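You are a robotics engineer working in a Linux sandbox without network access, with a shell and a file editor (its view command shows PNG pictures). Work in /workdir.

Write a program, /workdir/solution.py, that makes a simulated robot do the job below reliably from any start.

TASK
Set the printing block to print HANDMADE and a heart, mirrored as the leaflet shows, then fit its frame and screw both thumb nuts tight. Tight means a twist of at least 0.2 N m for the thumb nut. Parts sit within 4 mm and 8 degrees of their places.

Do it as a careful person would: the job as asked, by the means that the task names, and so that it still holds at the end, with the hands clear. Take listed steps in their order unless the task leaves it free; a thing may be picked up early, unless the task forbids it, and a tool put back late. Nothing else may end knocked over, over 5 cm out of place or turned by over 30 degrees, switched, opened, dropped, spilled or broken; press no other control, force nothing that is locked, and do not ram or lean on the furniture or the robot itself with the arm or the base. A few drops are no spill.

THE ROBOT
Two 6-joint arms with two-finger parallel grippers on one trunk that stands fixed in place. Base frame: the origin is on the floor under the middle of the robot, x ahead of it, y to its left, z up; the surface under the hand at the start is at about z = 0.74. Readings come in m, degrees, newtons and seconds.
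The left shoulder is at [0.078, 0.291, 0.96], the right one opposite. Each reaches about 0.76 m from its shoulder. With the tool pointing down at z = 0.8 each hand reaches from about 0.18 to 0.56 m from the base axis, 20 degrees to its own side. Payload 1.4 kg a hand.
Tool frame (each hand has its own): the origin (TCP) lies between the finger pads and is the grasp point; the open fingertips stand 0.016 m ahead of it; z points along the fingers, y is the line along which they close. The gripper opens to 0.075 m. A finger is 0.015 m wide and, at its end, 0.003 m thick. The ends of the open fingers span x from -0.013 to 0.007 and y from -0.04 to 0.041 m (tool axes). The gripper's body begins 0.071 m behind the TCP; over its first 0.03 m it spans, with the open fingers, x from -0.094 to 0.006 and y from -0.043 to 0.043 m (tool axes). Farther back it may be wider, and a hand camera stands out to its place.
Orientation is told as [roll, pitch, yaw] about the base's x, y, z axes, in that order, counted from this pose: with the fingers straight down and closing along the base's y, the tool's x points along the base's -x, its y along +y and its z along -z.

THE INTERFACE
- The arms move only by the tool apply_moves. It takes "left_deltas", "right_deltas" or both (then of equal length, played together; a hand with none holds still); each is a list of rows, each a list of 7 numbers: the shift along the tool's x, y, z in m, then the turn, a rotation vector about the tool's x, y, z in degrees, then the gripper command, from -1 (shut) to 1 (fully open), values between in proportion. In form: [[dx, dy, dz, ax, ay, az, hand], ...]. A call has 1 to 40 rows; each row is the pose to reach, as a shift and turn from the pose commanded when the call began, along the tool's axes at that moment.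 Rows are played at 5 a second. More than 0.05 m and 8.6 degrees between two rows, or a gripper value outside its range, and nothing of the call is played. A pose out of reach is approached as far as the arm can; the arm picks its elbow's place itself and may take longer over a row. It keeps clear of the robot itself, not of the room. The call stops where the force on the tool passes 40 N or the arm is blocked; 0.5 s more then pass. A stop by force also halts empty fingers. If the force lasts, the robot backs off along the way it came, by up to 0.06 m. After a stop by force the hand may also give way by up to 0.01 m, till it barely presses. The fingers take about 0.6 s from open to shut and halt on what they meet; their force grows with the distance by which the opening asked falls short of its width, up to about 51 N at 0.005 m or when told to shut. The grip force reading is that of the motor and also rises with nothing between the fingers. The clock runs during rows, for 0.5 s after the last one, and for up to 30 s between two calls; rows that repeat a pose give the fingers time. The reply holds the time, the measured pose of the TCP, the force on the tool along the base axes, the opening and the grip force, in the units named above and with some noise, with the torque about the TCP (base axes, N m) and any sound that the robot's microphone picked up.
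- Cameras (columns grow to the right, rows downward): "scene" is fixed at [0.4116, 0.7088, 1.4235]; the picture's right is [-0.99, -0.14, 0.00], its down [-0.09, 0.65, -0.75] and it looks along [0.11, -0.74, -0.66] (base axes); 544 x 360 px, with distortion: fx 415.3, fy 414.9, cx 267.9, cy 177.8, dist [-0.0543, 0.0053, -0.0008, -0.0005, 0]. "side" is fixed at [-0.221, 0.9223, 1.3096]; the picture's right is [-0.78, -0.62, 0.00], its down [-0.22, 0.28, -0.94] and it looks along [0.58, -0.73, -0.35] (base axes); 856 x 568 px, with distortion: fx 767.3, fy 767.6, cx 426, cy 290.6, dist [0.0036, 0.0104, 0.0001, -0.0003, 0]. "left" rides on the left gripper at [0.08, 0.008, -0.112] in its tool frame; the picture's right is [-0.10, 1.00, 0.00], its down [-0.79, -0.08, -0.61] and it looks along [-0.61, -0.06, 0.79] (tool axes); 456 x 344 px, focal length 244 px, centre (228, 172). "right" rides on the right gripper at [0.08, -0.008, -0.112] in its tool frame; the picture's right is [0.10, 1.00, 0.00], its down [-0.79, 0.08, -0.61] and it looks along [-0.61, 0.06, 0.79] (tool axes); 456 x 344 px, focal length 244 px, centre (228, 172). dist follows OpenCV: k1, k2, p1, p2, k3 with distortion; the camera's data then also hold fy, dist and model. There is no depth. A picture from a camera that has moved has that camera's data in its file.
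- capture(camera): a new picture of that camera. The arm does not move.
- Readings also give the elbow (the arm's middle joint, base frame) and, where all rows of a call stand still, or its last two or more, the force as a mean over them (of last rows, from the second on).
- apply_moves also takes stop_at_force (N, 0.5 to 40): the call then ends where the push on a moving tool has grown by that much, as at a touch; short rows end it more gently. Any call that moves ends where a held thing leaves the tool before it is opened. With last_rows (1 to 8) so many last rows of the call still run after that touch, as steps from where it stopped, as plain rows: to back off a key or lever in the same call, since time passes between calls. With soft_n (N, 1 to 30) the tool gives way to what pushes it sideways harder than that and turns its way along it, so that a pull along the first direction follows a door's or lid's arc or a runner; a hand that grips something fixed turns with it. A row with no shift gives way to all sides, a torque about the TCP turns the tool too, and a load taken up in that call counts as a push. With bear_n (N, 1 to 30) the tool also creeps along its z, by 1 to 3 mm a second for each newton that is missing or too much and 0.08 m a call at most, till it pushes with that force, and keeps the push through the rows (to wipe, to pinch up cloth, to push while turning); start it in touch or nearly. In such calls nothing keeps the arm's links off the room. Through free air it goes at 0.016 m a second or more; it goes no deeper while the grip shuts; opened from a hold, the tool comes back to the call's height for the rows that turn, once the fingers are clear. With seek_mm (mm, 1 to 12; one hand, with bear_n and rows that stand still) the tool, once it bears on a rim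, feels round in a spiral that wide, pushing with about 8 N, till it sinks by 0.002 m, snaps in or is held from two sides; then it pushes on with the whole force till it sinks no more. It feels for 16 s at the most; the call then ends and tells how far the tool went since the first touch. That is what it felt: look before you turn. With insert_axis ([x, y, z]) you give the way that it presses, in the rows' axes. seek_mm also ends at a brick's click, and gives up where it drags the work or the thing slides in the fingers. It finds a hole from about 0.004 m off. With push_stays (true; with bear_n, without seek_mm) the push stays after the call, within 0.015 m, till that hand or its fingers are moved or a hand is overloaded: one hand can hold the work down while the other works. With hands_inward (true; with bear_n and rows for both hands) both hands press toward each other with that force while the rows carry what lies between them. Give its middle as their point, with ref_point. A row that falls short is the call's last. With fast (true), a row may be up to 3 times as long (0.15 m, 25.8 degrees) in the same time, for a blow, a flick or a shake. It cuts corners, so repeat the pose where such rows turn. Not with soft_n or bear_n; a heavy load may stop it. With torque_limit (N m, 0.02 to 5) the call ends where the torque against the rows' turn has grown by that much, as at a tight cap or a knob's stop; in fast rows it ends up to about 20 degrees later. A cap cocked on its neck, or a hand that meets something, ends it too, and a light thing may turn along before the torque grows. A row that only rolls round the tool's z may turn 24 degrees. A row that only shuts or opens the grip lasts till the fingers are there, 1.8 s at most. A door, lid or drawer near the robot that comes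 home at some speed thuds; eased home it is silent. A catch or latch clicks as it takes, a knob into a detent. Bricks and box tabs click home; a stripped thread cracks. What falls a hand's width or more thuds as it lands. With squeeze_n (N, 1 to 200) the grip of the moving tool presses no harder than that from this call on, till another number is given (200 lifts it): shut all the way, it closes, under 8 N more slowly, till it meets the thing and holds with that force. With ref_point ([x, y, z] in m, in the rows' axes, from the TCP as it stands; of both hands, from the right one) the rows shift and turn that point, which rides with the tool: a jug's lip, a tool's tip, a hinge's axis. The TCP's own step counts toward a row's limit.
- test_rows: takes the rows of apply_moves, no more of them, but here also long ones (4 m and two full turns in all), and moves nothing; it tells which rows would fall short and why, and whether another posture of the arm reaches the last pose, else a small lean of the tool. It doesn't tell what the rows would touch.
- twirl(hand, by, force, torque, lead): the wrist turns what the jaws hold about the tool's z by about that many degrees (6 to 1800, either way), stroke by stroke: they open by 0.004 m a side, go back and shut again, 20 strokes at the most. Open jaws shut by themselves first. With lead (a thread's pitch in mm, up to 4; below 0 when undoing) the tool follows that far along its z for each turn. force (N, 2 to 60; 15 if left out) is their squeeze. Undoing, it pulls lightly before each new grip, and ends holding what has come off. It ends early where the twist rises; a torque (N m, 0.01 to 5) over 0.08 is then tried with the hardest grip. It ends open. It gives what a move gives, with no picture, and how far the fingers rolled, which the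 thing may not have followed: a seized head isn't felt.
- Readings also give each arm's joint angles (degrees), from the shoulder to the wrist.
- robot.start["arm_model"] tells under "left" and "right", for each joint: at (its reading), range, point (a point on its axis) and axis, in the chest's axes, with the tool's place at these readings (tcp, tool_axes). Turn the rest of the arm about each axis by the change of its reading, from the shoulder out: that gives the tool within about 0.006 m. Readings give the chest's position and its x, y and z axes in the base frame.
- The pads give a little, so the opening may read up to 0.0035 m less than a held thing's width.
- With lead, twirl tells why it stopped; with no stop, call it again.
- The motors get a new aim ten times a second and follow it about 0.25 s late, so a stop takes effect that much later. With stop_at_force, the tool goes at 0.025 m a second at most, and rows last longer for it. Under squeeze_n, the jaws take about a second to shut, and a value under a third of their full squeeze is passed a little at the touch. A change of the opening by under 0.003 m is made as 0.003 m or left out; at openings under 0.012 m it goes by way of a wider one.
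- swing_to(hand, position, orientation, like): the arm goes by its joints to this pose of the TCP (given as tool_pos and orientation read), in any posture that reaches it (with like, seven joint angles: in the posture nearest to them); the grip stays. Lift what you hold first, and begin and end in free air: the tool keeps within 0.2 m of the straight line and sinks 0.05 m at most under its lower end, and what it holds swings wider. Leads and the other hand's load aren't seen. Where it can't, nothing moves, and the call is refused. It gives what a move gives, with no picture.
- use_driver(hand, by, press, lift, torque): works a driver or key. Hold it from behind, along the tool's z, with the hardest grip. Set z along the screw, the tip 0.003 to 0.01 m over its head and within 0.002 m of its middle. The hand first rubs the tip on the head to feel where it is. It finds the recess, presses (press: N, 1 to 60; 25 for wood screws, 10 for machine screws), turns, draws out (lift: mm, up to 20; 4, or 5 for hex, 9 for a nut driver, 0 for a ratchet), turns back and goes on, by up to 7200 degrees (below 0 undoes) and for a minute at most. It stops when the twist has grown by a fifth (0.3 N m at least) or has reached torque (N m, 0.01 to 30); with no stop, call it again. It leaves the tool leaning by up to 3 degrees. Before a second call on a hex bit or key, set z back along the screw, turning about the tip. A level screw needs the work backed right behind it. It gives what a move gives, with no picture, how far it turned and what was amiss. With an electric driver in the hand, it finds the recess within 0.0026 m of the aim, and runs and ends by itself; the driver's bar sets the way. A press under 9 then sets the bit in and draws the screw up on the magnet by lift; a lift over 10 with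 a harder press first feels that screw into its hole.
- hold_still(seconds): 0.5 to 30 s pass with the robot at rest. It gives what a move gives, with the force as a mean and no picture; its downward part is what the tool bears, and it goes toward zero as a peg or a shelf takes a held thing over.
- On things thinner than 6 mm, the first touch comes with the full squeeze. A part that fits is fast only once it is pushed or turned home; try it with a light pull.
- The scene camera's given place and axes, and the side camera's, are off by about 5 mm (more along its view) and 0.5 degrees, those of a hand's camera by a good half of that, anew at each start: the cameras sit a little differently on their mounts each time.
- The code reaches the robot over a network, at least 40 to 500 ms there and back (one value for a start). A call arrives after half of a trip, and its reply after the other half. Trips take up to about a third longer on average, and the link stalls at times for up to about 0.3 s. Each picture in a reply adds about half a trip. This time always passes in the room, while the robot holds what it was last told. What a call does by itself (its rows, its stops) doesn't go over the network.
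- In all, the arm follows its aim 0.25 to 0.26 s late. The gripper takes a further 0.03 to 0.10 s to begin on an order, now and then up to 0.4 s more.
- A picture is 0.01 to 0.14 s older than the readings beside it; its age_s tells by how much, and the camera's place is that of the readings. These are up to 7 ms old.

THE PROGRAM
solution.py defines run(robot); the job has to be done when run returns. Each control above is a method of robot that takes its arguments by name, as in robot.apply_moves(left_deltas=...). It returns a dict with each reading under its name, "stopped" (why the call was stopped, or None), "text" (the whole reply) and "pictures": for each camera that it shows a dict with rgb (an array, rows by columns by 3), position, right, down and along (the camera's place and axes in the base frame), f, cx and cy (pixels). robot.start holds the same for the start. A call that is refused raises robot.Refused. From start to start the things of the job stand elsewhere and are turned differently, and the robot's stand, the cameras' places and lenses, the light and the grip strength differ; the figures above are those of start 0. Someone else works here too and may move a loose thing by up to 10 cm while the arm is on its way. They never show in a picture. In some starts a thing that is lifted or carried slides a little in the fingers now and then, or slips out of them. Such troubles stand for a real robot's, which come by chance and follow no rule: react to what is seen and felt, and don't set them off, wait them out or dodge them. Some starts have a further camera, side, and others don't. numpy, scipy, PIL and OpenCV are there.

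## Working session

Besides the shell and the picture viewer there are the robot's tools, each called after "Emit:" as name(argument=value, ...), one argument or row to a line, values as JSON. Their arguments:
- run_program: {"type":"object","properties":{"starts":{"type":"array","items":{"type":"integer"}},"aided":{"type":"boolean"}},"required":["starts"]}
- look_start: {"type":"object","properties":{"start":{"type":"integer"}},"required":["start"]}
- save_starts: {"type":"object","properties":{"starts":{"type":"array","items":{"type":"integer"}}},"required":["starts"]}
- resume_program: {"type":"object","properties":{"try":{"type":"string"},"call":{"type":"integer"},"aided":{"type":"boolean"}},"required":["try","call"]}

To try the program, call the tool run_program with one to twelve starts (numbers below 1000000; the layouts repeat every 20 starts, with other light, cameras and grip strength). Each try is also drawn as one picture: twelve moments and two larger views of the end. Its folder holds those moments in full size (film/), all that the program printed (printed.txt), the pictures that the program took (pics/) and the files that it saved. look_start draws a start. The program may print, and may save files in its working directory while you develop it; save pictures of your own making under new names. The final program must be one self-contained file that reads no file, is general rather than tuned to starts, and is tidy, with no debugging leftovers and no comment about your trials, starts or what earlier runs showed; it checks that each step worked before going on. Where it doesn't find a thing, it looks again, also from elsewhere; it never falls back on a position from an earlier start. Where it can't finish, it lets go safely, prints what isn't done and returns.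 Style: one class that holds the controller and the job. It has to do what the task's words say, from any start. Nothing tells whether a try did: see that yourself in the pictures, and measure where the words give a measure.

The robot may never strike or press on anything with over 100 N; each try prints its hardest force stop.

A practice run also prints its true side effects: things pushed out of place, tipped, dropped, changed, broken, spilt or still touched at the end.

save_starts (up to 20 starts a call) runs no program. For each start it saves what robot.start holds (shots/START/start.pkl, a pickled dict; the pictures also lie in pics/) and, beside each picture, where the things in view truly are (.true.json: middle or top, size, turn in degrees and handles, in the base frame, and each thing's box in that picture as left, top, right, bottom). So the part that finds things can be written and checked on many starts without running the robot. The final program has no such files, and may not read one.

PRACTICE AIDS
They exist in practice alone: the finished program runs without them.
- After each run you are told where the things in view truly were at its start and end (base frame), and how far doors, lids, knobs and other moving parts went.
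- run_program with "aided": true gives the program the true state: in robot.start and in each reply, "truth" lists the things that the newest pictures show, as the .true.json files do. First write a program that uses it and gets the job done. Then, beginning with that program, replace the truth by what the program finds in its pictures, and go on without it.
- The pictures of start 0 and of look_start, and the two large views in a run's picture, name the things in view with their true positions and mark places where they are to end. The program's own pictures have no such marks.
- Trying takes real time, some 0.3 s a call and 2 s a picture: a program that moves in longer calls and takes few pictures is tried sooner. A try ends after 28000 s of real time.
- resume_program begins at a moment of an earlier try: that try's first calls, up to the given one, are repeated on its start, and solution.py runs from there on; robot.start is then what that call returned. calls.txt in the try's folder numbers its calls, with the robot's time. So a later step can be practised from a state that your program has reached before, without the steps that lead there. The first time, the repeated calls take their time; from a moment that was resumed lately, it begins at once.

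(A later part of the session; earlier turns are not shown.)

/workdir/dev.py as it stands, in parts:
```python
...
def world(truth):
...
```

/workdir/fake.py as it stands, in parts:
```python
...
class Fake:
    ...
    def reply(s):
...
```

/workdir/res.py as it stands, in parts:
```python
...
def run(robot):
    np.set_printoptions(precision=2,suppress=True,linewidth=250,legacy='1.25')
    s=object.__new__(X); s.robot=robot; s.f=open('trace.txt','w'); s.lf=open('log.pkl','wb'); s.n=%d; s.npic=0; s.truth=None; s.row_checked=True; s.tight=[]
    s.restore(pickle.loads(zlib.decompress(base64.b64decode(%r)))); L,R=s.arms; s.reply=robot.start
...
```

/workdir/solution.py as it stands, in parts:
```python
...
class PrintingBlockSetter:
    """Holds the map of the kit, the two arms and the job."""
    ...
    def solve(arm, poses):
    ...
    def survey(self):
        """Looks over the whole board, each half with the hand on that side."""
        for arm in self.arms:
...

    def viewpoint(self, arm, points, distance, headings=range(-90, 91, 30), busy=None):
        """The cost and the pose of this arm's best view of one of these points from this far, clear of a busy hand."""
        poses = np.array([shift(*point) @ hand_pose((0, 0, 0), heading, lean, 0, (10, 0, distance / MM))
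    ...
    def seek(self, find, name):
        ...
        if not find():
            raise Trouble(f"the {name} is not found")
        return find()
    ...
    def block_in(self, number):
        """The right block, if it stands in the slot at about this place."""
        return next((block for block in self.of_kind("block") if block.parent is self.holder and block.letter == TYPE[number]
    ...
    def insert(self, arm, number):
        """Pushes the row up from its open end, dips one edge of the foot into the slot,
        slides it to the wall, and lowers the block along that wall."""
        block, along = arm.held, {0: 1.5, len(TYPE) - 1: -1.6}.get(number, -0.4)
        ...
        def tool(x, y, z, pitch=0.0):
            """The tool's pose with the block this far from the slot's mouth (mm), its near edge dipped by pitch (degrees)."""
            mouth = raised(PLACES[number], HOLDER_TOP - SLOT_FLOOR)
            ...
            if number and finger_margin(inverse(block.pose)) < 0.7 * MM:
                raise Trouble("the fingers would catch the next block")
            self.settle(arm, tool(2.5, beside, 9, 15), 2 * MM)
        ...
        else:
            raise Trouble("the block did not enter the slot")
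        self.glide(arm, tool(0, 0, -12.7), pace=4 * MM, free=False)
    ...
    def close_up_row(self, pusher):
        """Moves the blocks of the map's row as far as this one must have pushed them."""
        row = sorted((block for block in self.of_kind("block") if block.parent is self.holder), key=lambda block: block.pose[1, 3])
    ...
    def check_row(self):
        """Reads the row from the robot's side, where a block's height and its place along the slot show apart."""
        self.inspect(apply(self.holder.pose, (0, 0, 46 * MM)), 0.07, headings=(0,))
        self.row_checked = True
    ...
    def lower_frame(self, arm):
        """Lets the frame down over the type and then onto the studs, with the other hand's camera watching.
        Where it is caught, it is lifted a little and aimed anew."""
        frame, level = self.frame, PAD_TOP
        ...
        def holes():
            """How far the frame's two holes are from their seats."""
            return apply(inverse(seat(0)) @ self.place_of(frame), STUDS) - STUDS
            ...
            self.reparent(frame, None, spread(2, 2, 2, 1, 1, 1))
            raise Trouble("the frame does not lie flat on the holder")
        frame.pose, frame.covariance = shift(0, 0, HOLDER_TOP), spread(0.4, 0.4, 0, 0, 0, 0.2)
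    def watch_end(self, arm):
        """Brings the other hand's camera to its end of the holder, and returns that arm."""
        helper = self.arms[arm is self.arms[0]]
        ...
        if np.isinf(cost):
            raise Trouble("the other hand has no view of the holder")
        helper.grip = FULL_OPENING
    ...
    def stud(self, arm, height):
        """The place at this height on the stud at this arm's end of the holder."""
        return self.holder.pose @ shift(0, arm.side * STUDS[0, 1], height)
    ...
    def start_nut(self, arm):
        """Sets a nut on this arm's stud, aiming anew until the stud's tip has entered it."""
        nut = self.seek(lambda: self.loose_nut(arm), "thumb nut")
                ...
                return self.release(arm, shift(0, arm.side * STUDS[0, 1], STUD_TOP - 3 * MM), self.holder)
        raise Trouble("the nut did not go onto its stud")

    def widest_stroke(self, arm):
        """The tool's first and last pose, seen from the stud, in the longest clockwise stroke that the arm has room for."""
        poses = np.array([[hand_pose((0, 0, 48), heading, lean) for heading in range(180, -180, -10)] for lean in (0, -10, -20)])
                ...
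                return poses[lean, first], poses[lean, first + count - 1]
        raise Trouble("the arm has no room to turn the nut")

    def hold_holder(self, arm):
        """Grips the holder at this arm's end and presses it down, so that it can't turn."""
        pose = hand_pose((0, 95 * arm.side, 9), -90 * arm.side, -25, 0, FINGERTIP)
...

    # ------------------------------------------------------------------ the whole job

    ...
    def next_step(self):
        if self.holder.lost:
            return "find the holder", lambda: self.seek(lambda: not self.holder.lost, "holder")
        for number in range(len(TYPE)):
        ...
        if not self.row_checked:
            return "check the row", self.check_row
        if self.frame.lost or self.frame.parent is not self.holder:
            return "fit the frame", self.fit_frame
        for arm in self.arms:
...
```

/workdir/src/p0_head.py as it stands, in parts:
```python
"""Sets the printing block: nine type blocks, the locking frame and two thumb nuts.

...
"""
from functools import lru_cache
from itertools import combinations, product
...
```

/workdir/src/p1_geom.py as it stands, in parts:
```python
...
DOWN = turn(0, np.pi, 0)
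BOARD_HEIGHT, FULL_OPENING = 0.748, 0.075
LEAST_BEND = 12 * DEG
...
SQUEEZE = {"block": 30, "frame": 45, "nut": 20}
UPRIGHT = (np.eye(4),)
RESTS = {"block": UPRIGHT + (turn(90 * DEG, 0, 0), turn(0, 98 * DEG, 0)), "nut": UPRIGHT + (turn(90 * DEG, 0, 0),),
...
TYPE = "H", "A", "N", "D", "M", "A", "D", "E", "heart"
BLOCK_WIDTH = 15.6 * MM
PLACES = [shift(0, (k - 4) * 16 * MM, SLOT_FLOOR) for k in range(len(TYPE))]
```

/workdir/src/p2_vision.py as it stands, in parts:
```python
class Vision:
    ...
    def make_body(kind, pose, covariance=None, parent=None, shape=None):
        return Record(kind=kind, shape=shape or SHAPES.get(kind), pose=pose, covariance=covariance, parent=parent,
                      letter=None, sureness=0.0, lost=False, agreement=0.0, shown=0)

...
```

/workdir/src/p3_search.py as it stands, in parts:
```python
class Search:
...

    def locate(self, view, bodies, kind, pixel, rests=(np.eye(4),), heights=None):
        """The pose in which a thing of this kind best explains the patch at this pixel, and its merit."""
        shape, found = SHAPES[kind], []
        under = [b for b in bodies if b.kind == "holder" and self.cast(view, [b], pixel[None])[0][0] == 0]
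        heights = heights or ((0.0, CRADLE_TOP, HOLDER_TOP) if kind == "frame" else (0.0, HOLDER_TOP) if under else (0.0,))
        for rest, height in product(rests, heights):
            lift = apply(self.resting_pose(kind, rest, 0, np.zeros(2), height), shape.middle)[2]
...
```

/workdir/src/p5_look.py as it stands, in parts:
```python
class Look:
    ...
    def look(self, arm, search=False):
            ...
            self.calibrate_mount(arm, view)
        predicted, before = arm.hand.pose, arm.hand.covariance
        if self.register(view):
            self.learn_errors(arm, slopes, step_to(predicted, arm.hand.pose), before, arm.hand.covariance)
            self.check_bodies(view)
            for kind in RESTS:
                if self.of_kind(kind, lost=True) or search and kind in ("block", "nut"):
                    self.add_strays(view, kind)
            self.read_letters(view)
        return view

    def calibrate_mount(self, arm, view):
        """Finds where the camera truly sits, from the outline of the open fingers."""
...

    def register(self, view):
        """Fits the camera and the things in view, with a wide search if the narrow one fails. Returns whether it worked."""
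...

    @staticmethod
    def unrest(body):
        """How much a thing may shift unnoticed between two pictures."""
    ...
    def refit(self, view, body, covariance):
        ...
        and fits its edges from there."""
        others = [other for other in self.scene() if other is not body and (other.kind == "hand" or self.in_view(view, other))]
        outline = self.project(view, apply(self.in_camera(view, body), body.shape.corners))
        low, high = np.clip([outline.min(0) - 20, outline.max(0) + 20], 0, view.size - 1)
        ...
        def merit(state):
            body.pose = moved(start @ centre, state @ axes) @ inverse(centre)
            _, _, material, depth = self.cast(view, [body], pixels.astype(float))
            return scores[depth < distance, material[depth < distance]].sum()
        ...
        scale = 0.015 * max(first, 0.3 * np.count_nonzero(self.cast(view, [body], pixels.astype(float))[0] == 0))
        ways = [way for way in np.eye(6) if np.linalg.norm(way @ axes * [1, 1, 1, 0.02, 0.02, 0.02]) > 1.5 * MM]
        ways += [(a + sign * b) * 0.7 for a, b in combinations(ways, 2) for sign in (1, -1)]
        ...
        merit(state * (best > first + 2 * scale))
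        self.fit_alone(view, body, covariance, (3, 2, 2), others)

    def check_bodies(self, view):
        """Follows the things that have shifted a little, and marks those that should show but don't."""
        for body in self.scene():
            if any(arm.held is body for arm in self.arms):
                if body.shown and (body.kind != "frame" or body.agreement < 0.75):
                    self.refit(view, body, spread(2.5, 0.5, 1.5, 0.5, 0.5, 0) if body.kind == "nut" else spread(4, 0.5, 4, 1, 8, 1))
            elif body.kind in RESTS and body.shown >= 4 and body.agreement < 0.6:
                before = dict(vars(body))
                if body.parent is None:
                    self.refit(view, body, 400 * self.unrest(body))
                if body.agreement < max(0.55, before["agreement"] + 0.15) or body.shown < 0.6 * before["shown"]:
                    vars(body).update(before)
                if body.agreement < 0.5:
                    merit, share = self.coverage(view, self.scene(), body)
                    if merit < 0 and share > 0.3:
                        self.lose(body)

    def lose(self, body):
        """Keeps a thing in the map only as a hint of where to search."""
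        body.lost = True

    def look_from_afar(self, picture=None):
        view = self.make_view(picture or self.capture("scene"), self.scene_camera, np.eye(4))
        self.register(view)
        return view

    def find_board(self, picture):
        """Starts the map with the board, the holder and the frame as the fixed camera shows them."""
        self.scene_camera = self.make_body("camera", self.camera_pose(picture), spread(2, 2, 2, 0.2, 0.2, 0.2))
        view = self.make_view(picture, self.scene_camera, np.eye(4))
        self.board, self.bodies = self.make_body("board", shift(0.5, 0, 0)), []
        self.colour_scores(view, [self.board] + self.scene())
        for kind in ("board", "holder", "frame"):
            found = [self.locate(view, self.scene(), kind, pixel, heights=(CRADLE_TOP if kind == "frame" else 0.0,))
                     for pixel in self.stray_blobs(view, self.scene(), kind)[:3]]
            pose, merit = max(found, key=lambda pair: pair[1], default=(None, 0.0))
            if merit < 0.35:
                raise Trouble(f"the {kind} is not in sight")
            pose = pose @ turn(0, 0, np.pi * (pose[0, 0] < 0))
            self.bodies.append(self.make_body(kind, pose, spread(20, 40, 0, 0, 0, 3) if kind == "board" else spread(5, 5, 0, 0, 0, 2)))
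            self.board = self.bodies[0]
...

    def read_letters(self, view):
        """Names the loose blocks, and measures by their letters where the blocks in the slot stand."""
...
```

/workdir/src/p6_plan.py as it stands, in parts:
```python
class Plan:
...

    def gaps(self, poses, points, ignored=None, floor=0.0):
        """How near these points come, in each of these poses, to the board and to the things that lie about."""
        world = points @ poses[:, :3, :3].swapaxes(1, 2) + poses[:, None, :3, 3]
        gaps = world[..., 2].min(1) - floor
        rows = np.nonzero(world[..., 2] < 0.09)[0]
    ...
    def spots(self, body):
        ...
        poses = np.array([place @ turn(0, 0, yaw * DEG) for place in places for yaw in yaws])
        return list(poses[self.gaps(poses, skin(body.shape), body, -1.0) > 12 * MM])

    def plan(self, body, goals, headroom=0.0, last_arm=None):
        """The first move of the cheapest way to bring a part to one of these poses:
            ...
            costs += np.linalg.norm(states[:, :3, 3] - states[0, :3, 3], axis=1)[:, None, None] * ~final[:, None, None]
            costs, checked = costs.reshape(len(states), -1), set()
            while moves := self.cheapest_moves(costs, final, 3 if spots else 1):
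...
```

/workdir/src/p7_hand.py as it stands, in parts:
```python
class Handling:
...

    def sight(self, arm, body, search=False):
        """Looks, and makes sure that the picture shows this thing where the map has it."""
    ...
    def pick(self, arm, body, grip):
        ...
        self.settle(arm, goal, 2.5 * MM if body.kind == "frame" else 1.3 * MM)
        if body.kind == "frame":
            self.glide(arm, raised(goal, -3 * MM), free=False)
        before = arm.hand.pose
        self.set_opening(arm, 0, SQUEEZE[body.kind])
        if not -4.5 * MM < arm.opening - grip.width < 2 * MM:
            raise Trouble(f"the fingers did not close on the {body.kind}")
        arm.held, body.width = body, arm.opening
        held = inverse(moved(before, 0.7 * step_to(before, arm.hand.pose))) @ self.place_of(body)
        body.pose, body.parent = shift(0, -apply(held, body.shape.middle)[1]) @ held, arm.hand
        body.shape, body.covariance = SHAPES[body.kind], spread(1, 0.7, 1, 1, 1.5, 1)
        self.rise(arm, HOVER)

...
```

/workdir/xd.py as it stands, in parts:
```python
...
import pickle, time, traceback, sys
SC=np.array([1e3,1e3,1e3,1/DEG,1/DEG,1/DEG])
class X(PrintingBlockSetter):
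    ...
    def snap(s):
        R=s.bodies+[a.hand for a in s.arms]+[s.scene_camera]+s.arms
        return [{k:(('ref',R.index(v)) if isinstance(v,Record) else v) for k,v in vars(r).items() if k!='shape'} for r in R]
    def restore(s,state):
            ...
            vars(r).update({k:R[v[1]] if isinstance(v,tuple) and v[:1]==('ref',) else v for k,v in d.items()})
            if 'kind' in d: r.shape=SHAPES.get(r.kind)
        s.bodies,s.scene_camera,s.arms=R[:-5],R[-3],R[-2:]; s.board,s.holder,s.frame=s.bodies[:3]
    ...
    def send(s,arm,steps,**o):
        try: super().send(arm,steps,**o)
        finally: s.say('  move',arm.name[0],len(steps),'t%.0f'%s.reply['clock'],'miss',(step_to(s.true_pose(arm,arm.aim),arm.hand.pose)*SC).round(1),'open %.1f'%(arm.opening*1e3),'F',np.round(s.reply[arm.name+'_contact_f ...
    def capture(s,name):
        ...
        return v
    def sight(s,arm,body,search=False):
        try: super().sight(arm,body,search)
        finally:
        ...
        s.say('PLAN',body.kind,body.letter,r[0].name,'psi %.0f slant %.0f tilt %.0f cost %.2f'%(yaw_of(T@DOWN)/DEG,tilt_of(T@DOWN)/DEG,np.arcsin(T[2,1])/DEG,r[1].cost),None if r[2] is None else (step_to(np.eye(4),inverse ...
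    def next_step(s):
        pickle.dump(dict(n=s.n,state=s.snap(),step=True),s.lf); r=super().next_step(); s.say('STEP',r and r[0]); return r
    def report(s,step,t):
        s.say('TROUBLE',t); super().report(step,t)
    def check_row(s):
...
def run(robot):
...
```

```bash
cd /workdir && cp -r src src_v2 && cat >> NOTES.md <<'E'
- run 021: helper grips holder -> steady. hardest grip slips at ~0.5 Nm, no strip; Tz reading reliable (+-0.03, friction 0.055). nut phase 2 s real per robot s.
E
cat > src/p8_job.py <<'E'
class Job:
    # ------------------------------------------------------------------ searching

    def survey(self):
        """Looks over the whole board, each half with the hand on that side."""
        for arm in self.arms:
            arm.grip = FULL_OPENING
            for x, y, z, lean in (-60, 120, 130, 0), (0, 215, 110, 0), (70, 215, 90, -20):
                self.travel(arm, self.board.pose @ hand_pose((x - 45, y * arm.side, z), 0, lean))
                self.look(arm, search=True)

    def viewpoint(self, arm, points, distance, headings, busy=None):
        """The cost and the pose of this arm's best view of one of these points from this far, clear of a busy hand."""
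        poses = np.array([shift(*point) @ hand_pose((0, 0, 0), heading, lean, 0, (10, 0, distance / MM))
                          for point, heading, lean in product(points, headings, (20, 10, 0, -10, -20, -35))])
        costs = self.strain(arm, poses, 0.01) + 2 * poses[:, 2, :3] @ (-0.33, 0, 0.94) + 0.1 * poses[:, 0, 0] + 0.3 * arm.parked
        if busy:
            gaps = self.hand_gaps(poses, busy)
            costs += np.where(gaps > 25 * MM, np.exp(-gaps / (30 * MM)), np.inf)
        return costs.min(), poses[np.argmin(costs)]

    def inspect(self, point, distance, headings=range(-90, 91, 30)):
        """Looks at a point from about this far above it, with the arm and posture that suit best. Returns the view, if any."""
        (cost, pose), arm = min(((self.viewpoint(arm, [point], distance, headings), arm) for arm in self.arms), key=lambda entry: entry[0][0])
        if np.isinf(cost):
            return None
        arm.grip = FULL_OPENING
        self.travel(arm, pose)
        return self.look(arm, search=True)

    def search_nearby(self):
        """Looks where the lost things were last, and closely at the blocks whose letters are unread."""
        for body in list(self.bodies):
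            if body.lost or body.kind == "block" and not body.sureness:
                self.inspect(self.place_of(body)[:3, 3] * [1, 1, 0] + [0, 0, 30 * MM], 0.11 if body.lost else 0.06)

    def search_from_afar(self):
        """Checks the map with the fixed camera while both arms are parked, and looks closely at what it lacks."""
        for arm in self.arms:
            self.park(arm)
        view = self.make_view(self.capture("scene"), self.scene_camera, np.eye(4))
        self.register_anew(view)
        for kind in ("holder", "frame"):
            self.add_strays(view, kind)
        for pixel in [pixel for kind in ("block", "nut") for pixel in self.stray_blobs(view, self.scene(), kind)[:3]]:
            self.inspect(self.ground_point(view, pixel, 20 * MM), 0.11)

    def seek(self, find, name):
        """Searches in one way after another until find() gives something."""
        for search in self.search_nearby, self.search_from_afar, self.survey, self.search_nearby:
            if not find():
                search()
        if not find():
            raise Trouble(f"the {name} is not found")
        return find()

    def approach(self, arm, goal, body):
        """Travels to the pose goal() near the holder and looks at this thing there; again if the goal has moved meanwhile."""
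        for _ in range(3):
            aimed = goal()
            self.travel(arm, aimed)
            self.sight(arm, body, self.holder)
            if np.linalg.norm(step_to(aimed, goal())[:3]) < 8 * MM:
                return
        raise Trouble("the holder does not stay in its place")

    def other(self, arm):
        return self.arms[arm is self.arms[0]]

    # ------------------------------------------------------------------ the type

    def block_in(self, number):
        """The right block, if it stands in the slot at about this place."""
        return next((block for block in self.of_kind("block") if block.parent is self.holder and block.letter == TYPE[number]
                     and abs(block.pose[1, 3] - PLACES[number][1, 3]) < 8 * MM), None)

    def block_in_way(self, number):
        """The last of the blocks that are in or over the slot from this place on."""
        places = {block: apply(inverse(self.holder.pose) @ self.place_of(block), block.shape.middle) / MM for block in self.of_kind("block")}
        set_before = [self.block_in(before) for before in range(number)]
        return max((block for block, (x, y, _) in places.items() if abs(x) < 32 and PLACES[number][1, 3] / MM - 8 < y < 128
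                    and block not in set_before), key=lambda block: places[block][1], default=None)

    def loose_block(self, letter):
        """A block with this letter, or else one that has fallen over, so that its letter can't be read."""
        blocks = [block for block in self.of_kind("block") if block.parent is None
                  and (block.letter == letter if block.sureness else tilt_of(block.pose) > 25 * DEG)]
        return max(blocks, key=lambda block: (block.sureness > 0, block.pose[1, 3]), default=None)

    def set_block(self, number):
        """Brings the next block to its place; one that is in the way or has fallen over is first stood on the board."""
        in_way = self.block_in_way(number)
        block = in_way or self.seek(lambda: self.loose_block(TYPE[number]), f"{TYPE[number]} block")
        self.row_checked = False
        arm = self.fetch(block, [self.holder.pose @ PLACES[number]], direct=block.sureness > 0 and not in_way)
        if arm:
            self.insert(arm, number)

    def insert(self, arm, number):
        """Pushes the row up from its open end, dips one edge of the foot into the slot,
        slides it to the wall, and lowers the block along that wall."""
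        block, along = arm.held, {0: 1.5, len(TYPE) - 1: -1.6}.get(number, -0.4)
        before = self.block_in(number - 1) if number else None
        beside = 4.5 + max(0.0, (before.pose - PLACES[number - 1])[1, 3] / MM - 1) if before else 0.0

        def tool(x, y, z, pitch=0.0):
            """The tool's pose with the block this far from the slot's mouth (mm), its near edge dipped by pitch (degrees)."""
            mouth = raised(PLACES[number], HOLDER_TOP - SLOT_FLOOR)
            return self.holder.pose @ mouth @ shift(x * MM, (y + along) * MM, z * MM) @ turn(0, -pitch * DEG, 0) @ inverse(block.pose)

        self.approach(arm, lambda: tool(2, beside, 38, 10), block)
        for _ in range(4):
            if number and finger_margin(inverse(block.pose)) < 0.7 * MM:
                raise Trouble("the fingers would catch the next block")
            self.settle(arm, tool(2.5, beside, 9, 15), 2 * MM)
            self.sight(arm, block, self.holder)
            self.glide(arm, tool(3, 0, 6, 15), tool(3, 0, -0.3, 15), tool(-4, 0, -1.2, 15), tool(-4, 0, -3.2, 9), tool(-3, 0, -8, 4),
                       pace=4 * MM, free=False)
            if step_to(tool(0, 0, -8, 4), arm.hand.pose)[2] < 3.5 * MM:
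                break
            self.glide(arm, tool(0, 1, 10, 4), pace=6 * MM, free=False)
            self.sight(arm, block, self.holder)
        else:
            raise Trouble("the block did not enter the slot")
        self.glide(arm, tool(0, 0, -12.7), pace=4 * MM, free=False)
        self.release(arm, shift(0, (inverse(self.holder.pose) @ self.place_of(block))[1, 3], SLOT_FLOOR), self.holder)
        block.shape, block.covariance = SHAPES["type"], None
        self.close_up_row(block)
        view = self.look(arm)
        if block.shown and not block.agreement:
            self.check_row()
        elif view.fitted:
            self.close_up_row(block)

    def close_up_row(self, pusher):
        """Moves the blocks of the map's row as far as this one must have pushed them."""
        row = sorted((block for block in self.of_kind("block") if block.parent is self.holder), key=lambda block: block.pose[1, 3])
        middle = row.index(pusher)
        for side, blocks in (-1, row[middle::-1]), (1, row[middle:]):
            for inner, outer in zip(blocks, blocks[1:]):
                outer.pose = shift(0, side * max(side * outer.pose[1, 3], side * inner.pose[1, 3] + BLOCK_WIDTH), SLOT_FLOOR)

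    def read_row(self):
        """Reads the row from the robot's side, where a block's height and its place along the slot show apart.
        Returns the last view and the blocks that none of the views showed at their places."""
        view, doubtful = None, {block: number for number in range(len(TYPE)) if (block := self.block_in(number))}
        for distance, heading in (0.07, 0), (0.05, 20), (0.09, -20):
            seen = self.inspect(apply(self.holder.pose, (0, 0, PAD_TOP)), distance, (heading,))
            if seen and seen.fitted:
                view = seen
                doubtful = {block: number for block, number in doubtful.items()
                            if not block.agreement or abs(block.pose[1, 3] - PLACES[number][1, 3]) > 3.6 * MM}
                if not doubtful:
                    break
        if not view:
            raise Trouble("there is no view of the row")
        return view, list(doubtful)

    def check_row(self):
        """Blocks that don't stand right count as loose again, and so will be set anew."""
        view, wrong = self.read_row()
        for block in wrong:
            self.reparent(block, None, None)
            block.shape, block.sureness = SHAPES["block"], 0.0
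            self.refit(view, block, spread(2, 3, 5, 4, 4, 2))
            if self.coverage(view, self.scene(), block)[0] < 0:
                self.lose(block)
        if wrong:
            raise Trouble("a block does not stand right")
        self.row_checked = True

    # ------------------------------------------------------------------ the frame

    def fit_frame(self):
        frame = self.seek(lambda: None if self.frame.lost else self.frame, "frame")
        frame.pose = frame.pose @ turn(0, 0, np.pi * (frame.pose[0, 0] < 0))
        arm = self.fetch(frame, [raised(self.holder.pose, HOLDER_TOP)], 14 * MM)
        if arm:
            helper = self.lower_frame(arm)
            self.release(arm, shift(0, 0, HOLDER_TOP), self.holder)
            self.refit(self.look(helper), frame, spread(0.5, 0.5, 6, 2, 1, 0.3))
            if frame.agreement < 0.5 or apply(frame.pose, STUDS)[:, 2].max() > HOLDER_TOP + 3.5 * MM:
                self.reparent(frame, None, spread(2, 2, 2, 1, 1, 1))
                raise Trouble("the frame does not lie flat on the holder")
            frame.pose, frame.covariance = shift(0, 0, HOLDER_TOP), spread(0.4, 0.4, 0, 0, 0, 0.2)

    def lower_frame(self, arm):
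        """Lets the frame down over the type and then onto the studs, with the other hand's camera watching.
        Where it is caught, it is lifted a little and aimed anew. Returns the watching arm."""
        frame, level = self.frame, PAD_TOP
        row = shift(-0.3 * MM, np.mean([block.pose[1, 3] for block in self.of_kind("block") if block.parent is self.holder]))

        def seat(height):
            return raised(self.holder.pose @ row if level == PAD_TOP else self.holder.pose, height)

        def holes():
            """How far the frame's two holes are from their seats."""
            return apply(inverse(seat(0)) @ self.place_of(frame), STUDS) - STUDS

        self.travel(arm, seat(level + 18 * MM) @ inverse(frame.pose))
        helper = self.watch_end(arm)
        self.watch(helper, arm)
        for attempt in range(30):
            self.settle(arm, seat(level + 2.5 * MM) @ inverse(frame.pose))
            self.watch(helper, arm)
            if np.linalg.norm(holes()[:, :2], axis=1).max() > (1.3 + 0.5 * (attempt % 3)) * MM:
                continue
            self.glide(arm, seat(level - 7 * MM) @ inverse(frame.pose), pace=3 * MM, free=False)
            self.watch(helper, arm)
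            if holes()[:, 2].max() < STUD_TOP - 1.8 * MM:
                return helper
            level = STUD_TOP if holes()[:, 2].max() < STUD_TOP + 2.5 * MM else PAD_TOP
        self.glide(arm, seat(level) @ inverse(frame.pose), pace=3 * MM, free=False)
        return helper

    def watch_end(self, arm):
        """Brings the other hand's camera to its end of the holder, and returns that arm."""
        helper = self.other(arm)
        points = apply(self.holder.pose, [(0, helper.side * y * MM, 40 * MM) for y in (115, 135, 155)])
        cost, pose = self.viewpoint(helper, points, 0.06, (-15, 0, 15), busy=arm)
        if np.isinf(cost):
            raise Trouble("the other hand has no view of the holder")
        helper.grip = FULL_OPENING
        self.cross(helper, pose)
        return helper

    def watch(self, helper, arm):
        """Measures how the frame lies in the hand, and with the other hand's camera where it is over the holder."""
        self.frame.covariance = spread(1.5, 1.5, 1, 1, 1, 0.4)
        self.look(arm)
        self.frame.covariance = spread(1.5, 1.5, 0.7, 0.3, 0.3, 0.3)
        self.sight(helper, self.frame, self.holder)

    # ------------------------------------------------------------------ the thumb nuts

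    def stud(self, arm, height=0.0):
        """The place at this height on the stud at this arm's end of the holder."""
        return self.holder.pose @ shift(0, arm.side * STUDS[0, 1], height)

    def nut_on(self, arm):
        return next((nut for nut in self.of_kind("nut") if nut.parent is self.holder and nut.pose[1, 3] * arm.side > 0), None)

    def loose_nut(self, arm):
        return max((nut for nut in self.of_kind("nut") if nut.parent is None), key=lambda nut: nut.pose[1, 3] * arm.side, default=None)

    def start_nut(self, arm):
        """Sets a nut on this arm's stud, aiming anew until the stud's tip has entered it."""
        nut = self.seek(lambda: self.nut_on(arm) or self.loose_nut(arm), "thumb nut")
        turns = np.array([turn(0, 0, yaw * DEG) for yaw in range(0, 360, 30)])
        if nut.parent or not self.fetch(nut, list(self.stud(arm, STUD_TOP) @ turns), 10 * MM, arm):
            return
        heading = turns[np.argmin(self.strain(arm, self.stud(arm, STUD_TOP) @ turns @ inverse(nut.pose)))]

        def tool(height):
            return self.stud(arm, STUD_TOP + height * MM) @ heading @ inverse(nut.pose)

        self.approach(arm, lambda: tool(14), nut)
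        for aside in [np.zeros(3)] * 4 + list(ring(0, 0, 2 * MM, 0, 6)):
            self.settle(arm, shift(*aside) @ tool(3))
            self.glide(arm, shift(*aside) @ tool(-5), pace=3 * MM, free=False)
            self.sight(arm, nut, self.holder)
            offset = step_to(self.stud(arm, STUD_TOP), self.place_of(nut))
            if offset[2] + 0.5 * np.linalg.norm(offset[:2]) < -1.1 * MM:
                self.release(arm, shift(0, arm.side * STUDS[0, 1], STUD_TOP - 3 * MM), self.holder)
                self.sight(arm, nut)
                return
        raise Trouble("the nut did not go onto its stud")

    def widest_stroke(self, arm):
        """The tool's first and last pose, seen from the stud, in the longest clockwise stroke that the arm has room for."""
        poses = np.array([[hand_pose((0, 0, 48), heading, lean) for heading in range(180, -180, -10)] for lean in (0, -10, -20)])
        strains = self.strain(arm, self.stud(arm) @ poses, 20 * MM)
        for count in range(18, 5, -1):
            costs = np.array([np.convolve(row, np.ones(count), "valid") for row in strains])
            if np.isfinite(costs.min()):
                lean, first = np.unravel_index(np.argmin(costs), costs.shape)
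                return poses[lean, first], poses[lean, first + count - 1]
        raise Trouble("the arm has no room to turn the nut")

    def hold_holder(self, arm):
        """Grips the holder at this arm's end and presses it down, so that it can't turn."""
        pose = hand_pose((0, 95 * arm.side, 9), -90 * arm.side, -25, 0, FINGERTIP)
        arm.grip = FULL_OPENING
        self.cross(arm, self.holder.pose @ raised(pose, HOVER))
        self.sight(arm, self.holder)
        self.settle(arm, self.holder.pose @ pose)
        self.close_on(arm, "holder", 60 * MM, 45)
        self.glide(arm, self.holder.pose @ raised(pose, -6 * MM), free=False)

    def tighten(self, arm):
        """Turns the nut down stroke by stroke with a light grip, and at its seat twists it with the hardest one."""
        nut, (first, last), snug = self.nut_on(arm), self.widest_stroke(arm), False
        arm.grip = NUT_WIDTH + 2 * FINGER_ROOM
        self.approach(arm, lambda: self.stud(arm, 20 * MM) @ first, nut)
        self.hold_holder(self.other(arm))
        self.glide(arm, self.stud(arm) @ first)
        for _ in range(60):
            self.sight(arm, nut, self.holder)
            if np.linalg.norm(step_to(arm.hand.pose, self.stud(arm) @ first)[:3]) > 2.5 * MM:
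                self.settle(arm, self.stud(arm) @ first, 2 * MM)
            low = nut.pose[2, 3] < FRAME_TOP + 2 * MM
            if snug and low:
                self.twists[arm.name] = self.twist(arm, first)
            else:
                self.close_on(arm, "nut", NUT_WIDTH, 22)
                self.glide(arm, self.stud(arm) @ last, pace=65 * MM, free=False, fast=True, torque_limit=0.15)
            snug = bool(self.reply["stopped"]) or self.twists[arm.name] > 0.12
            self.set_opening(arm, NUT_WIDTH + 2 * FINGER_ROOM)
            if self.twists[arm.name] > SURELY_TIGHT:
                return
            self.glide(arm, self.stud(arm) @ first, pace=80 * MM, fast=True)
        raise Trouble("the nut does not get tight")

    def twist(self, arm, start):
        """Turns the nut on in small steps until it is well tight. Returns the largest twist beyond the wrist's own friction."""
        def torque_at(angle):
            self.glide(arm, self.stud(arm) @ turn(0, 0, -angle * DEG) @ start, pace=12 * MM, free=False)
            return self.reply[arm.name + "_ft_torque"][2]

        friction, largest = np.mean([torque_at(3), torque_at(6)]), 0.0
        self.close_on(arm, "nut", NUT_WIDTH, 200)
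        for angle in range(10, 47, 4):
            largest = max(largest, torque_at(angle) - friction)
            if largest > WELL_TIGHT:
                break
        return largest

    # ------------------------------------------------------------------ the whole job

    def check_result(self):
        if self.read_row()[1]:
            raise Trouble("the type does not read right")
        self.result_checked = True

    def open_steps(self):
        """The steps that remain, in their order: what each is called, and what does it."""
        framed = self.frame.parent is self.holder
        steps = [("find the holder", not self.holder.lost, partial(self.seek, lambda: not self.holder.lost, "holder"))]
        steps += [(f"set the {letter} in place {number + 1}", framed or self.block_in(number), partial(self.set_block, number))
                  for number, letter in enumerate(TYPE)]
        steps += [("check the row", self.row_checked, self.check_row), ("fit the frame", framed, self.fit_frame)]
        steps += [(f"set the {arm.name} nut on its stud", self.nut_on(arm) or self.twists[arm.name] > SURELY_TIGHT, partial(self.start_nut, arm))
                  for arm in self.arms]
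        steps += [(f"screw the {arm.name} nut tight", self.twists[arm.name] > SURELY_TIGHT, partial(self.tighten, arm)) for arm in self.arms]
        steps += [("check the finished block", self.result_checked, self.check_result)]
        return [(name, action) for name, done, action in steps if not done]

    def free_hands(self):
        """Gets each hand empty and up, wherever the last step has left it."""
        for arm in self.arms:
            if arm.held:
                self.rise(arm, HOVER)
                self.put_down(arm, self.nearest_spot(arm))
            elif arm.hand.pose[2, 3] < 55 * MM:
                if arm.grip < arm.opening - 3 * MM or arm.opening < 15 * MM:
                    self.set_opening(arm, max(arm.opening + 2 * FINGER_ROOM, 30 * MM))
                self.rise(arm, HOVER)

    def attempt(self, name, *actions):
        """Does these actions in turn. Returns whether all went well."""
        try:
            for action in actions:
                action()
        except (Trouble, self.robot.Refused) as trouble:
            self.report(name, trouble)
            return False
        return True

    def report(self, name, trouble):
        print(f"An attempt to {name} failed: {trouble}.")

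    def work(self):
        """Does step after step. Where one keeps failing, the map is checked; in the end it is given up."""
        attempts = Counter()
        while (steps := self.open_steps()) and attempts[steps[0][0]] < 14:
            name, action = steps[0]
            attempts[name] += 1
            checks = (self.search_from_afar, self.survey) if attempts[name] in (6, 10) else (action,)
            self.attempt(name, self.free_hands, *checks)

    def run(self):
        if self.attempt("find the kit", self.find_kit, self.survey):
            self.work()
            self.attempt("clear the hands", self.free_hands)
            for arm in self.arms:
                self.attempt("park an arm", partial(self.park, arm))
            undone = [name for name, _ in self.open_steps()]
        else:
            undone = ["the whole job"]
        print(f"Not done: {'; '.join(undone)}." if undone else
              "The printing block is set. Twist on the nuts: {left:.2f} and {right:.2f} N m.".format(**self.twists))

    def __init__(self, robot):
        self.robot, self.bodies = robot, []
        self.row_checked = self.result_checked = False
        self.twists = {"left": 0.0, "right": 0.0}
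        self.arms = [self.make_arm(name) for name in ("left", "right")]


def run(robot):
    PrintingBlockSetter(robot).run()
E
python3 - <<'E'
def sub(p,*pairs):
    s=open(p).read()
    for a,b in pairs:
        assert s.count(a)==1,(p,a,s.count(a))
        s=s.replace(a,b)
    open(p,'w').write(s)
sub('src/p0_head.py',('from functools import lru_cache','from collections import Counter\nfrom functools import lru_cache, partial'))
sub('src/p1_geom.py',
 ('BLOCK_WIDTH = 15.6 * MM','BLOCK_WIDTH, NUT_WIDTH = 15.6 * MM, 24.5 * MM\nSURELY_TIGHT, WELL_TIGHT = 0.28, 0.36'),
 ('BOARD_HEIGHT, FULL_OPENING = 0.748, 0.075','BOARD_HEIGHT, BOARD_THICKNESS, FULL_OPENING = 0.748, 0.008, 0.075'),
 ('UPRIGHT = (np.eye(4),)','''SLIDES = {"block": spread(4, 0.5, 4, 1, 8, 1), "frame": spread(3, 0.5, 3, 0.5, 3, 0.5), "nut": spread(2.5, 0.5, 1.5, 0.5, 0.5, 0)}
UPRIGHT = (np.eye(4),)'''))
sub('src/p2_vision.py',('agreement=0.0, shown=0)','agreement=0.0, shown=0, tried=[])'))
sub('src/p3_search.py',
 ('''        under = [b for b in bodies if b.kind == "holder" and self.cast(view, [b], pixel[None])[0][0] == 0]
        heights = heights or ((0.0, CRADLE_TOP, HOLDER_TOP) if kind == "frame" else (0.0, HOLDER_TOP) if under else (0.0,))
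        for rest, height in product(rests, heights):''','''        for rest, height in product(rests, heights):'''),
 ('def locate(self, view, bodies, kind, pixel, rests=(np.eye(4),), heights=None):','def locate(self, view, bodies, kind, pixel, rests, heights):'))
s=open('src/p5_look.py').read()
a=s.index('        predicted, before = arm.hand.pose'); b=s.index('    def calibrate_mount')
s=s[:a]+'''        predicted, before = arm.hand.pose, arm.hand.covariance
        if self.register(view, 0.6) or self.register_anew(view):
            self.learn_errors(arm, slopes, step_to(predicted, arm.hand.pose), before, arm.hand.covariance)
            self.check_bodies(view)
            for kind in RESTS:
                if self.of_kind(kind, lost=True) or search and kind in ("block", "nut"):
                    self.add_strays(view, kind)
            self.read_letters(view)
        return view

'''+s[b:]
a=s.index('    def register(self, view):'); b=s.index('    @staticmethod\n    def unrest')
s=s[:a]+'''    def in_doubt(self, view):
        """Whether the camera's pose is too unsure for a narrow search."""
        sway = np.sqrt(np.diag(view.carrier.covariance))
        return view.f * (sway[3:].max() + sway[:3].max() / np.linalg.norm(self.in_camera(view, self.board)[:3, 3])) > 5

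    def register(self, view, share):
        """Fits the camera and the things in view, with a wide search if the narrow one fails.
        Returns whether this share of the edges agrees, from about where the camera should be."""
        bodies = [body for body in self.scene() if body.kind == "hand" or self.in_view(view, body)]
        free = [view.carrier] + [body for body in bodies if body.kind != "hand" and body.covariance is not None]
        saved, in_doubt = [(body.pose, body.covariance) for body in free], self.in_doubt(view)
        for wide in (True,) if in_doubt else (False, True):
            for body, (pose, covariance) in zip(free, saved):
                body.pose, body.covariance = pose, covariance + self.unrest(body) * (25 if wide else 1)
            if wide and view.carrier.kind == "hand":
                self.align_roughly(view, bodies, 8 * DEG if in_doubt else 3 * DEG)
            view.edges, covariances = self.fit(view, bodies, free, (12, 8, 5, 3, 2) if wide else (5, 3, 2))
            around = np.array([not self.rides_on(body, view.carrier) for body in bodies])[view.edges.owner]
            step = step_to(saved[0][0], view.carrier.pose)
            view.fitted = (view.edges.good[around].sum() >= max(15, share * around.sum())
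                           and step @ np.linalg.solve(view.carrier.covariance, step) < 60)
            if view.fitted:
                break
        for body, (pose, covariance), new in zip(free, saved, covariances):
            body.pose, body.covariance = (body.pose, new) if view.fitted else (pose, covariance)
        for body in self.bodies:
            mine = np.array([other is body for other in bodies])[view.edges.owner]
            body.shown, body.agreement = mine.sum(), view.edges.good[mine].sum() / max(1, mine.sum())
        return view.fitted

    def register_anew(self, view):
        """Registers a picture in which the holder or the frame may lie elsewhere than the map has it."""
        for body in self.holder, self.frame:
            if body.parent is None and not body.lost and self.in_view(view, body) and not self.in_doubt(view):
                body.shown, body.agreement = 0, 0.0
                self.follow(view, body)
        return self.register(view, 0.4)

'''+s[b:]
a=s.index('    def check_bodies'); b=s.index('    def read_letters')
s=s[:a]+'''    def check_bodies(self, view):
        """Follows the parts that have slid in the fingers and the things that have shifted on the board."""
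        for body in self.scene():
            if any(arm.held is body for arm in self.arms):
                before = dict(vars(body))
                if body.shown and (body.kind != "frame" or body.agreement < 0.75 or body.parent is not view.carrier):
                    self.refit(view, body, SLIDES[body.kind])
                if body.kind == "frame" and np.abs(apply(body.pose, STUDS) - apply(before["pose"], STUDS)).max() < 2 * MM:
                    vars(body).update(before)
            elif body.kind in RESTS and body.shown >= 4 and body.agreement < 0.6 and (body.parent is None or body.kind == "nut"):
                self.follow(view, body)

    def follow(self, view, body):
        """Searches for a thing near its place in the map, and marks it as lost if it should show but doesn't."""
        before = dict(vars(body))
        self.refit(view, body, self.unrest(body) * (25 if body.parent else 900 if body.shape.radius > 0.05 else 400))
        if body.agreement < max(0.55, before["agreement"] + 0.15) or body.shown < max(4, 0.6 * before["shown"]):
            vars(body).update(before)
        if body.agreement < 0.5:
            merit, share = self.coverage(view, self.scene(), body)
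            if merit < 0 and share > (0.1 if body.shape.radius > 0.05 else 0.3):
                self.lose(body)

    def lose(self, body):
        """Keeps a thing in the map only as a hint of where to search."""
        body.lost = True

    def find_kit(self):
        """Starts the map with the board, the holder and the frame as the fixed camera shows them."""
        for retries in 2, 1, 0:
            picture = self.robot.start["pictures"]["scene"] if retries == 2 else self.capture("scene")
            self.scene_camera = self.make_body("camera", self.camera_pose(picture), spread(2, 2, 2, 0.2, 0.2, 0.2))
            view = self.make_view(picture, self.scene_camera, np.eye(4))
            self.board, self.bodies = self.make_body("board", shift(0.5, 0, 0)), []
            self.colour_scores(view, [self.board] + self.scene())
            if all(self.add_large_body(view, kind) for kind in ("board", "holder", "frame")):
                _, self.holder, self.frame = self.bodies
                self.register(view, 0.4)
                self.bodies.append(self.make_body("cradle", shift(0, 0, -CRADLE_TOP) @ self.frame.pose))
                return
            for arm in self.arms:
                self.park(arm)
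        raise Trouble("the board, the holder or the frame is not in sight")

    def add_large_body(self, view, kind):
        """Enters the best match for the one thing of this kind. Returns whether there is one."""
        found = [self.locate(view, self.scene(), kind, pixel, UPRIGHT, [CRADLE_TOP if kind == "frame" else 0.0])
                 for pixel in self.stray_blobs(view, self.scene(), kind)[:3]]
        pose, merit = max(found, key=lambda pair: pair[1], default=(None, 0.0))
        if merit > 0.35:
            pose = pose @ turn(0, 0, np.pi * (pose[0, 0] < 0))
            self.bodies.append(self.make_body(kind, pose, spread(20, 40, 0, 0, 0, 3) if kind == "board" else spread(5, 5, 0, 0, 0, 2)))
            self.board = self.bodies[0]
        return merit > 0.35

    def floor_at(self, points):
        """The height of the board, or beside it of the table, under these points."""
        beside = np.any(np.abs(apply(inverse(self.board.pose), points)[..., :2]) > self.board.shape.corners.max(0)[:2] + 3 * MM, axis=-1)
        return -BOARD_THICKNESS * beside

    def likely_heights(self, view, kind, pixel):
        """The heights on which a thing of this kind may lie that shows at this pixel."""
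        heights = [self.floor_at(self.ground_point(view, pixel, SHAPES[kind].middle[2]))]
        x, y, _ = np.abs(apply(inverse(self.holder.pose), self.ground_point(view, pixel, 35 * MM)))
        if kind != "holder" and x < 45 * MM and y < 140 * MM:
            heights += {"block": [SLOT_FLOOR, HOLDER_TOP], "frame": [HOLDER_TOP, STUD_TOP, PAD_TOP], "nut": [FRAME_TOP, STUD_TOP - 3 * MM]}[kind]
        return heights + [CRADLE_TOP] * (kind == "frame")

    def add_strays(self, view, kind):
        """Enters the things of this kind that the picture shows and the map lacks."""
        large = kind in ("holder", "frame")
        for pixel in self.stray_blobs(view, self.scene(), kind)[:12]:
            lost = self.of_kind(kind, lost=True)
            if self.cast(view, [b for b in self.scene() if b.kind == kind], pixel[None])[0][0] >= 0 or large and not lost:
                continue
            pose, merit = self.locate(view, self.scene(), kind, pixel, RESTS[kind] if lost else UPRIGHT, self.likely_heights(view, kind, pixel))
            if merit < 0.25:
                continue
            body = self.make_body(kind, pose @ turn(0, 0, np.pi * (large and pose[0, 0] < 0)))
            self.fit_alone(view, body, spread(3, 3, 0, 0, 0, 10 * (kind != "nut")), (4, 3, 2), self.scene())
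            if lost and body.agreement < 0.5 and kind != "holder":
                self.refit(view, body, spread(4, 4, 8, 3, 8, 3) if large else spread(4, 4, 4, 15, 15, 10))
            merit, share = self.coverage(view, self.scene(), body)
            if merit > 0.3 and share > (0.4 if large else 0.6 if lost else 0.8) and body.agreement > 0.4:
                self.enter(body, lost)

    def enter(self, body, lost):
        """Puts a found thing in the map, as the nearest of the lost ones if there are any."""
        offsets = apply(inverse(self.holder.pose), body.pose[:3, 3]) - STUDS
        if body.kind == "nut" and np.linalg.norm(offsets[:, :2], axis=1).min() < 5 * MM:
            body.pose, body.parent = shift(0, np.sign(offsets[:, 1].mean()) * STUDS[0, 1], max(offsets[0, 2], FRAME_TOP)), self.holder
        body.covariance = 50 * self.unrest(body) + (0 if body.parent else body.covariance)
        if lost:
            old = min(lost, key=lambda other: np.linalg.norm((self.place_of(other) - self.place_of(body))[:3, 3]))
            vars(old).update(vars(body), letter=old.letter)
        else:
            self.bodies.append(body)

'''+s[b:]
open('src/p5_look.py','w').write(s)
sub('src/p5_look.py',
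 ('''        others = [other for other in self.scene() if other is not body and (other.kind == "hand" or self.in_view(view, other))]
''','''        riders = [other for other in self.scene() if other is not body and self.rides_on(other, body)]
        others = [other for other in self.scene() if not self.rides_on(other, body) and (other.kind == "hand" or self.in_view(view, other))]
'''),
 ('_, _, material, depth = self.cast(view, [body], pixels.astype(float))','_, _, material, depth = self.cast(view, [body] + riders, pixels.astype(float))'),
 ('[1, 1, 1, 0.02, 0.02, 0.02]) > 1.5 * MM]','np.repeat([1, body.shape.radius], 3)) > 1.5 * MM]'),
 ('self.fit_alone(view, body, covariance, (3, 2, 2), others)','self.fit_alone(view, body, covariance, (3, 2, 2), riders + others)'))
sub('src/p6_plan.py',
 ('def gaps(self, poses, points, ignored=None, floor=0.0):\n        """How near these points come, in each of these poses, to the board and to the things that lie about."""','def gaps(self, poses, points, ignored=None, floor=True):\n        """How near these points come, in each of these poses, to the floor and to the things that lie about."""'),
 ('gaps = world[..., 2].min(1) - floor','gaps = (world[..., 2] - self.floor_at(world)).min(1) if floor else np.ones(len(poses))'),
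 ('''        return list(poses[self.gaps(poses, skin(body.shape), body, -1.0) > 12 * MM])
''','''        if body.kind == "frame":
            poses = np.vstack([poses, [raised(cradle.pose, CRADLE_TOP) for cradle in self.of_kind("cradle")]])
        return list(poses[self.gaps(raised(poses, 0.0), skin(body.shape), body, False) > np.where(poses[:, 2, 3] > 0, -MM, 12 * MM)])

    def nearest_spot(self, arm):
        """The free place at which this arm can most easily set down what it holds."""
        spots = np.array(self.spots(arm.held))
        tools = spots @ inverse(arm.held.pose)
        costs = self.strain(arm, tools) + [np.linalg.norm(step_to(arm.hand.pose, tool) * [3, 3, 3, 1, 1, 1]) for tool in tools]
        return spots[np.argmin(costs + 3 * (self.gaps(tools, skin(hand_shape(round(arm.opening / MM) + 14)), arm.held) < 0))]
'''),
 ('def plan(self, body, goals, headroom=0.0, last_arm=None):','def plan(self, body, goals, headroom, last_arm, direct):'),
 ('''            costs, checked = costs.reshape''','''            costs[0] += [0.2 * body.tried.count(grip) + (0 if direct or np.isinf(grip.fitting).all() else np.inf) for grip in grips]
            costs, checked = costs.reshape'''))
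sub('src/p6_plan.py',('self.gaps(raised(poses, 0.0), skin','self.gaps(poses, skin'))
s=open('src/p7_hand.py').read()
a=s.index('    def sight(')
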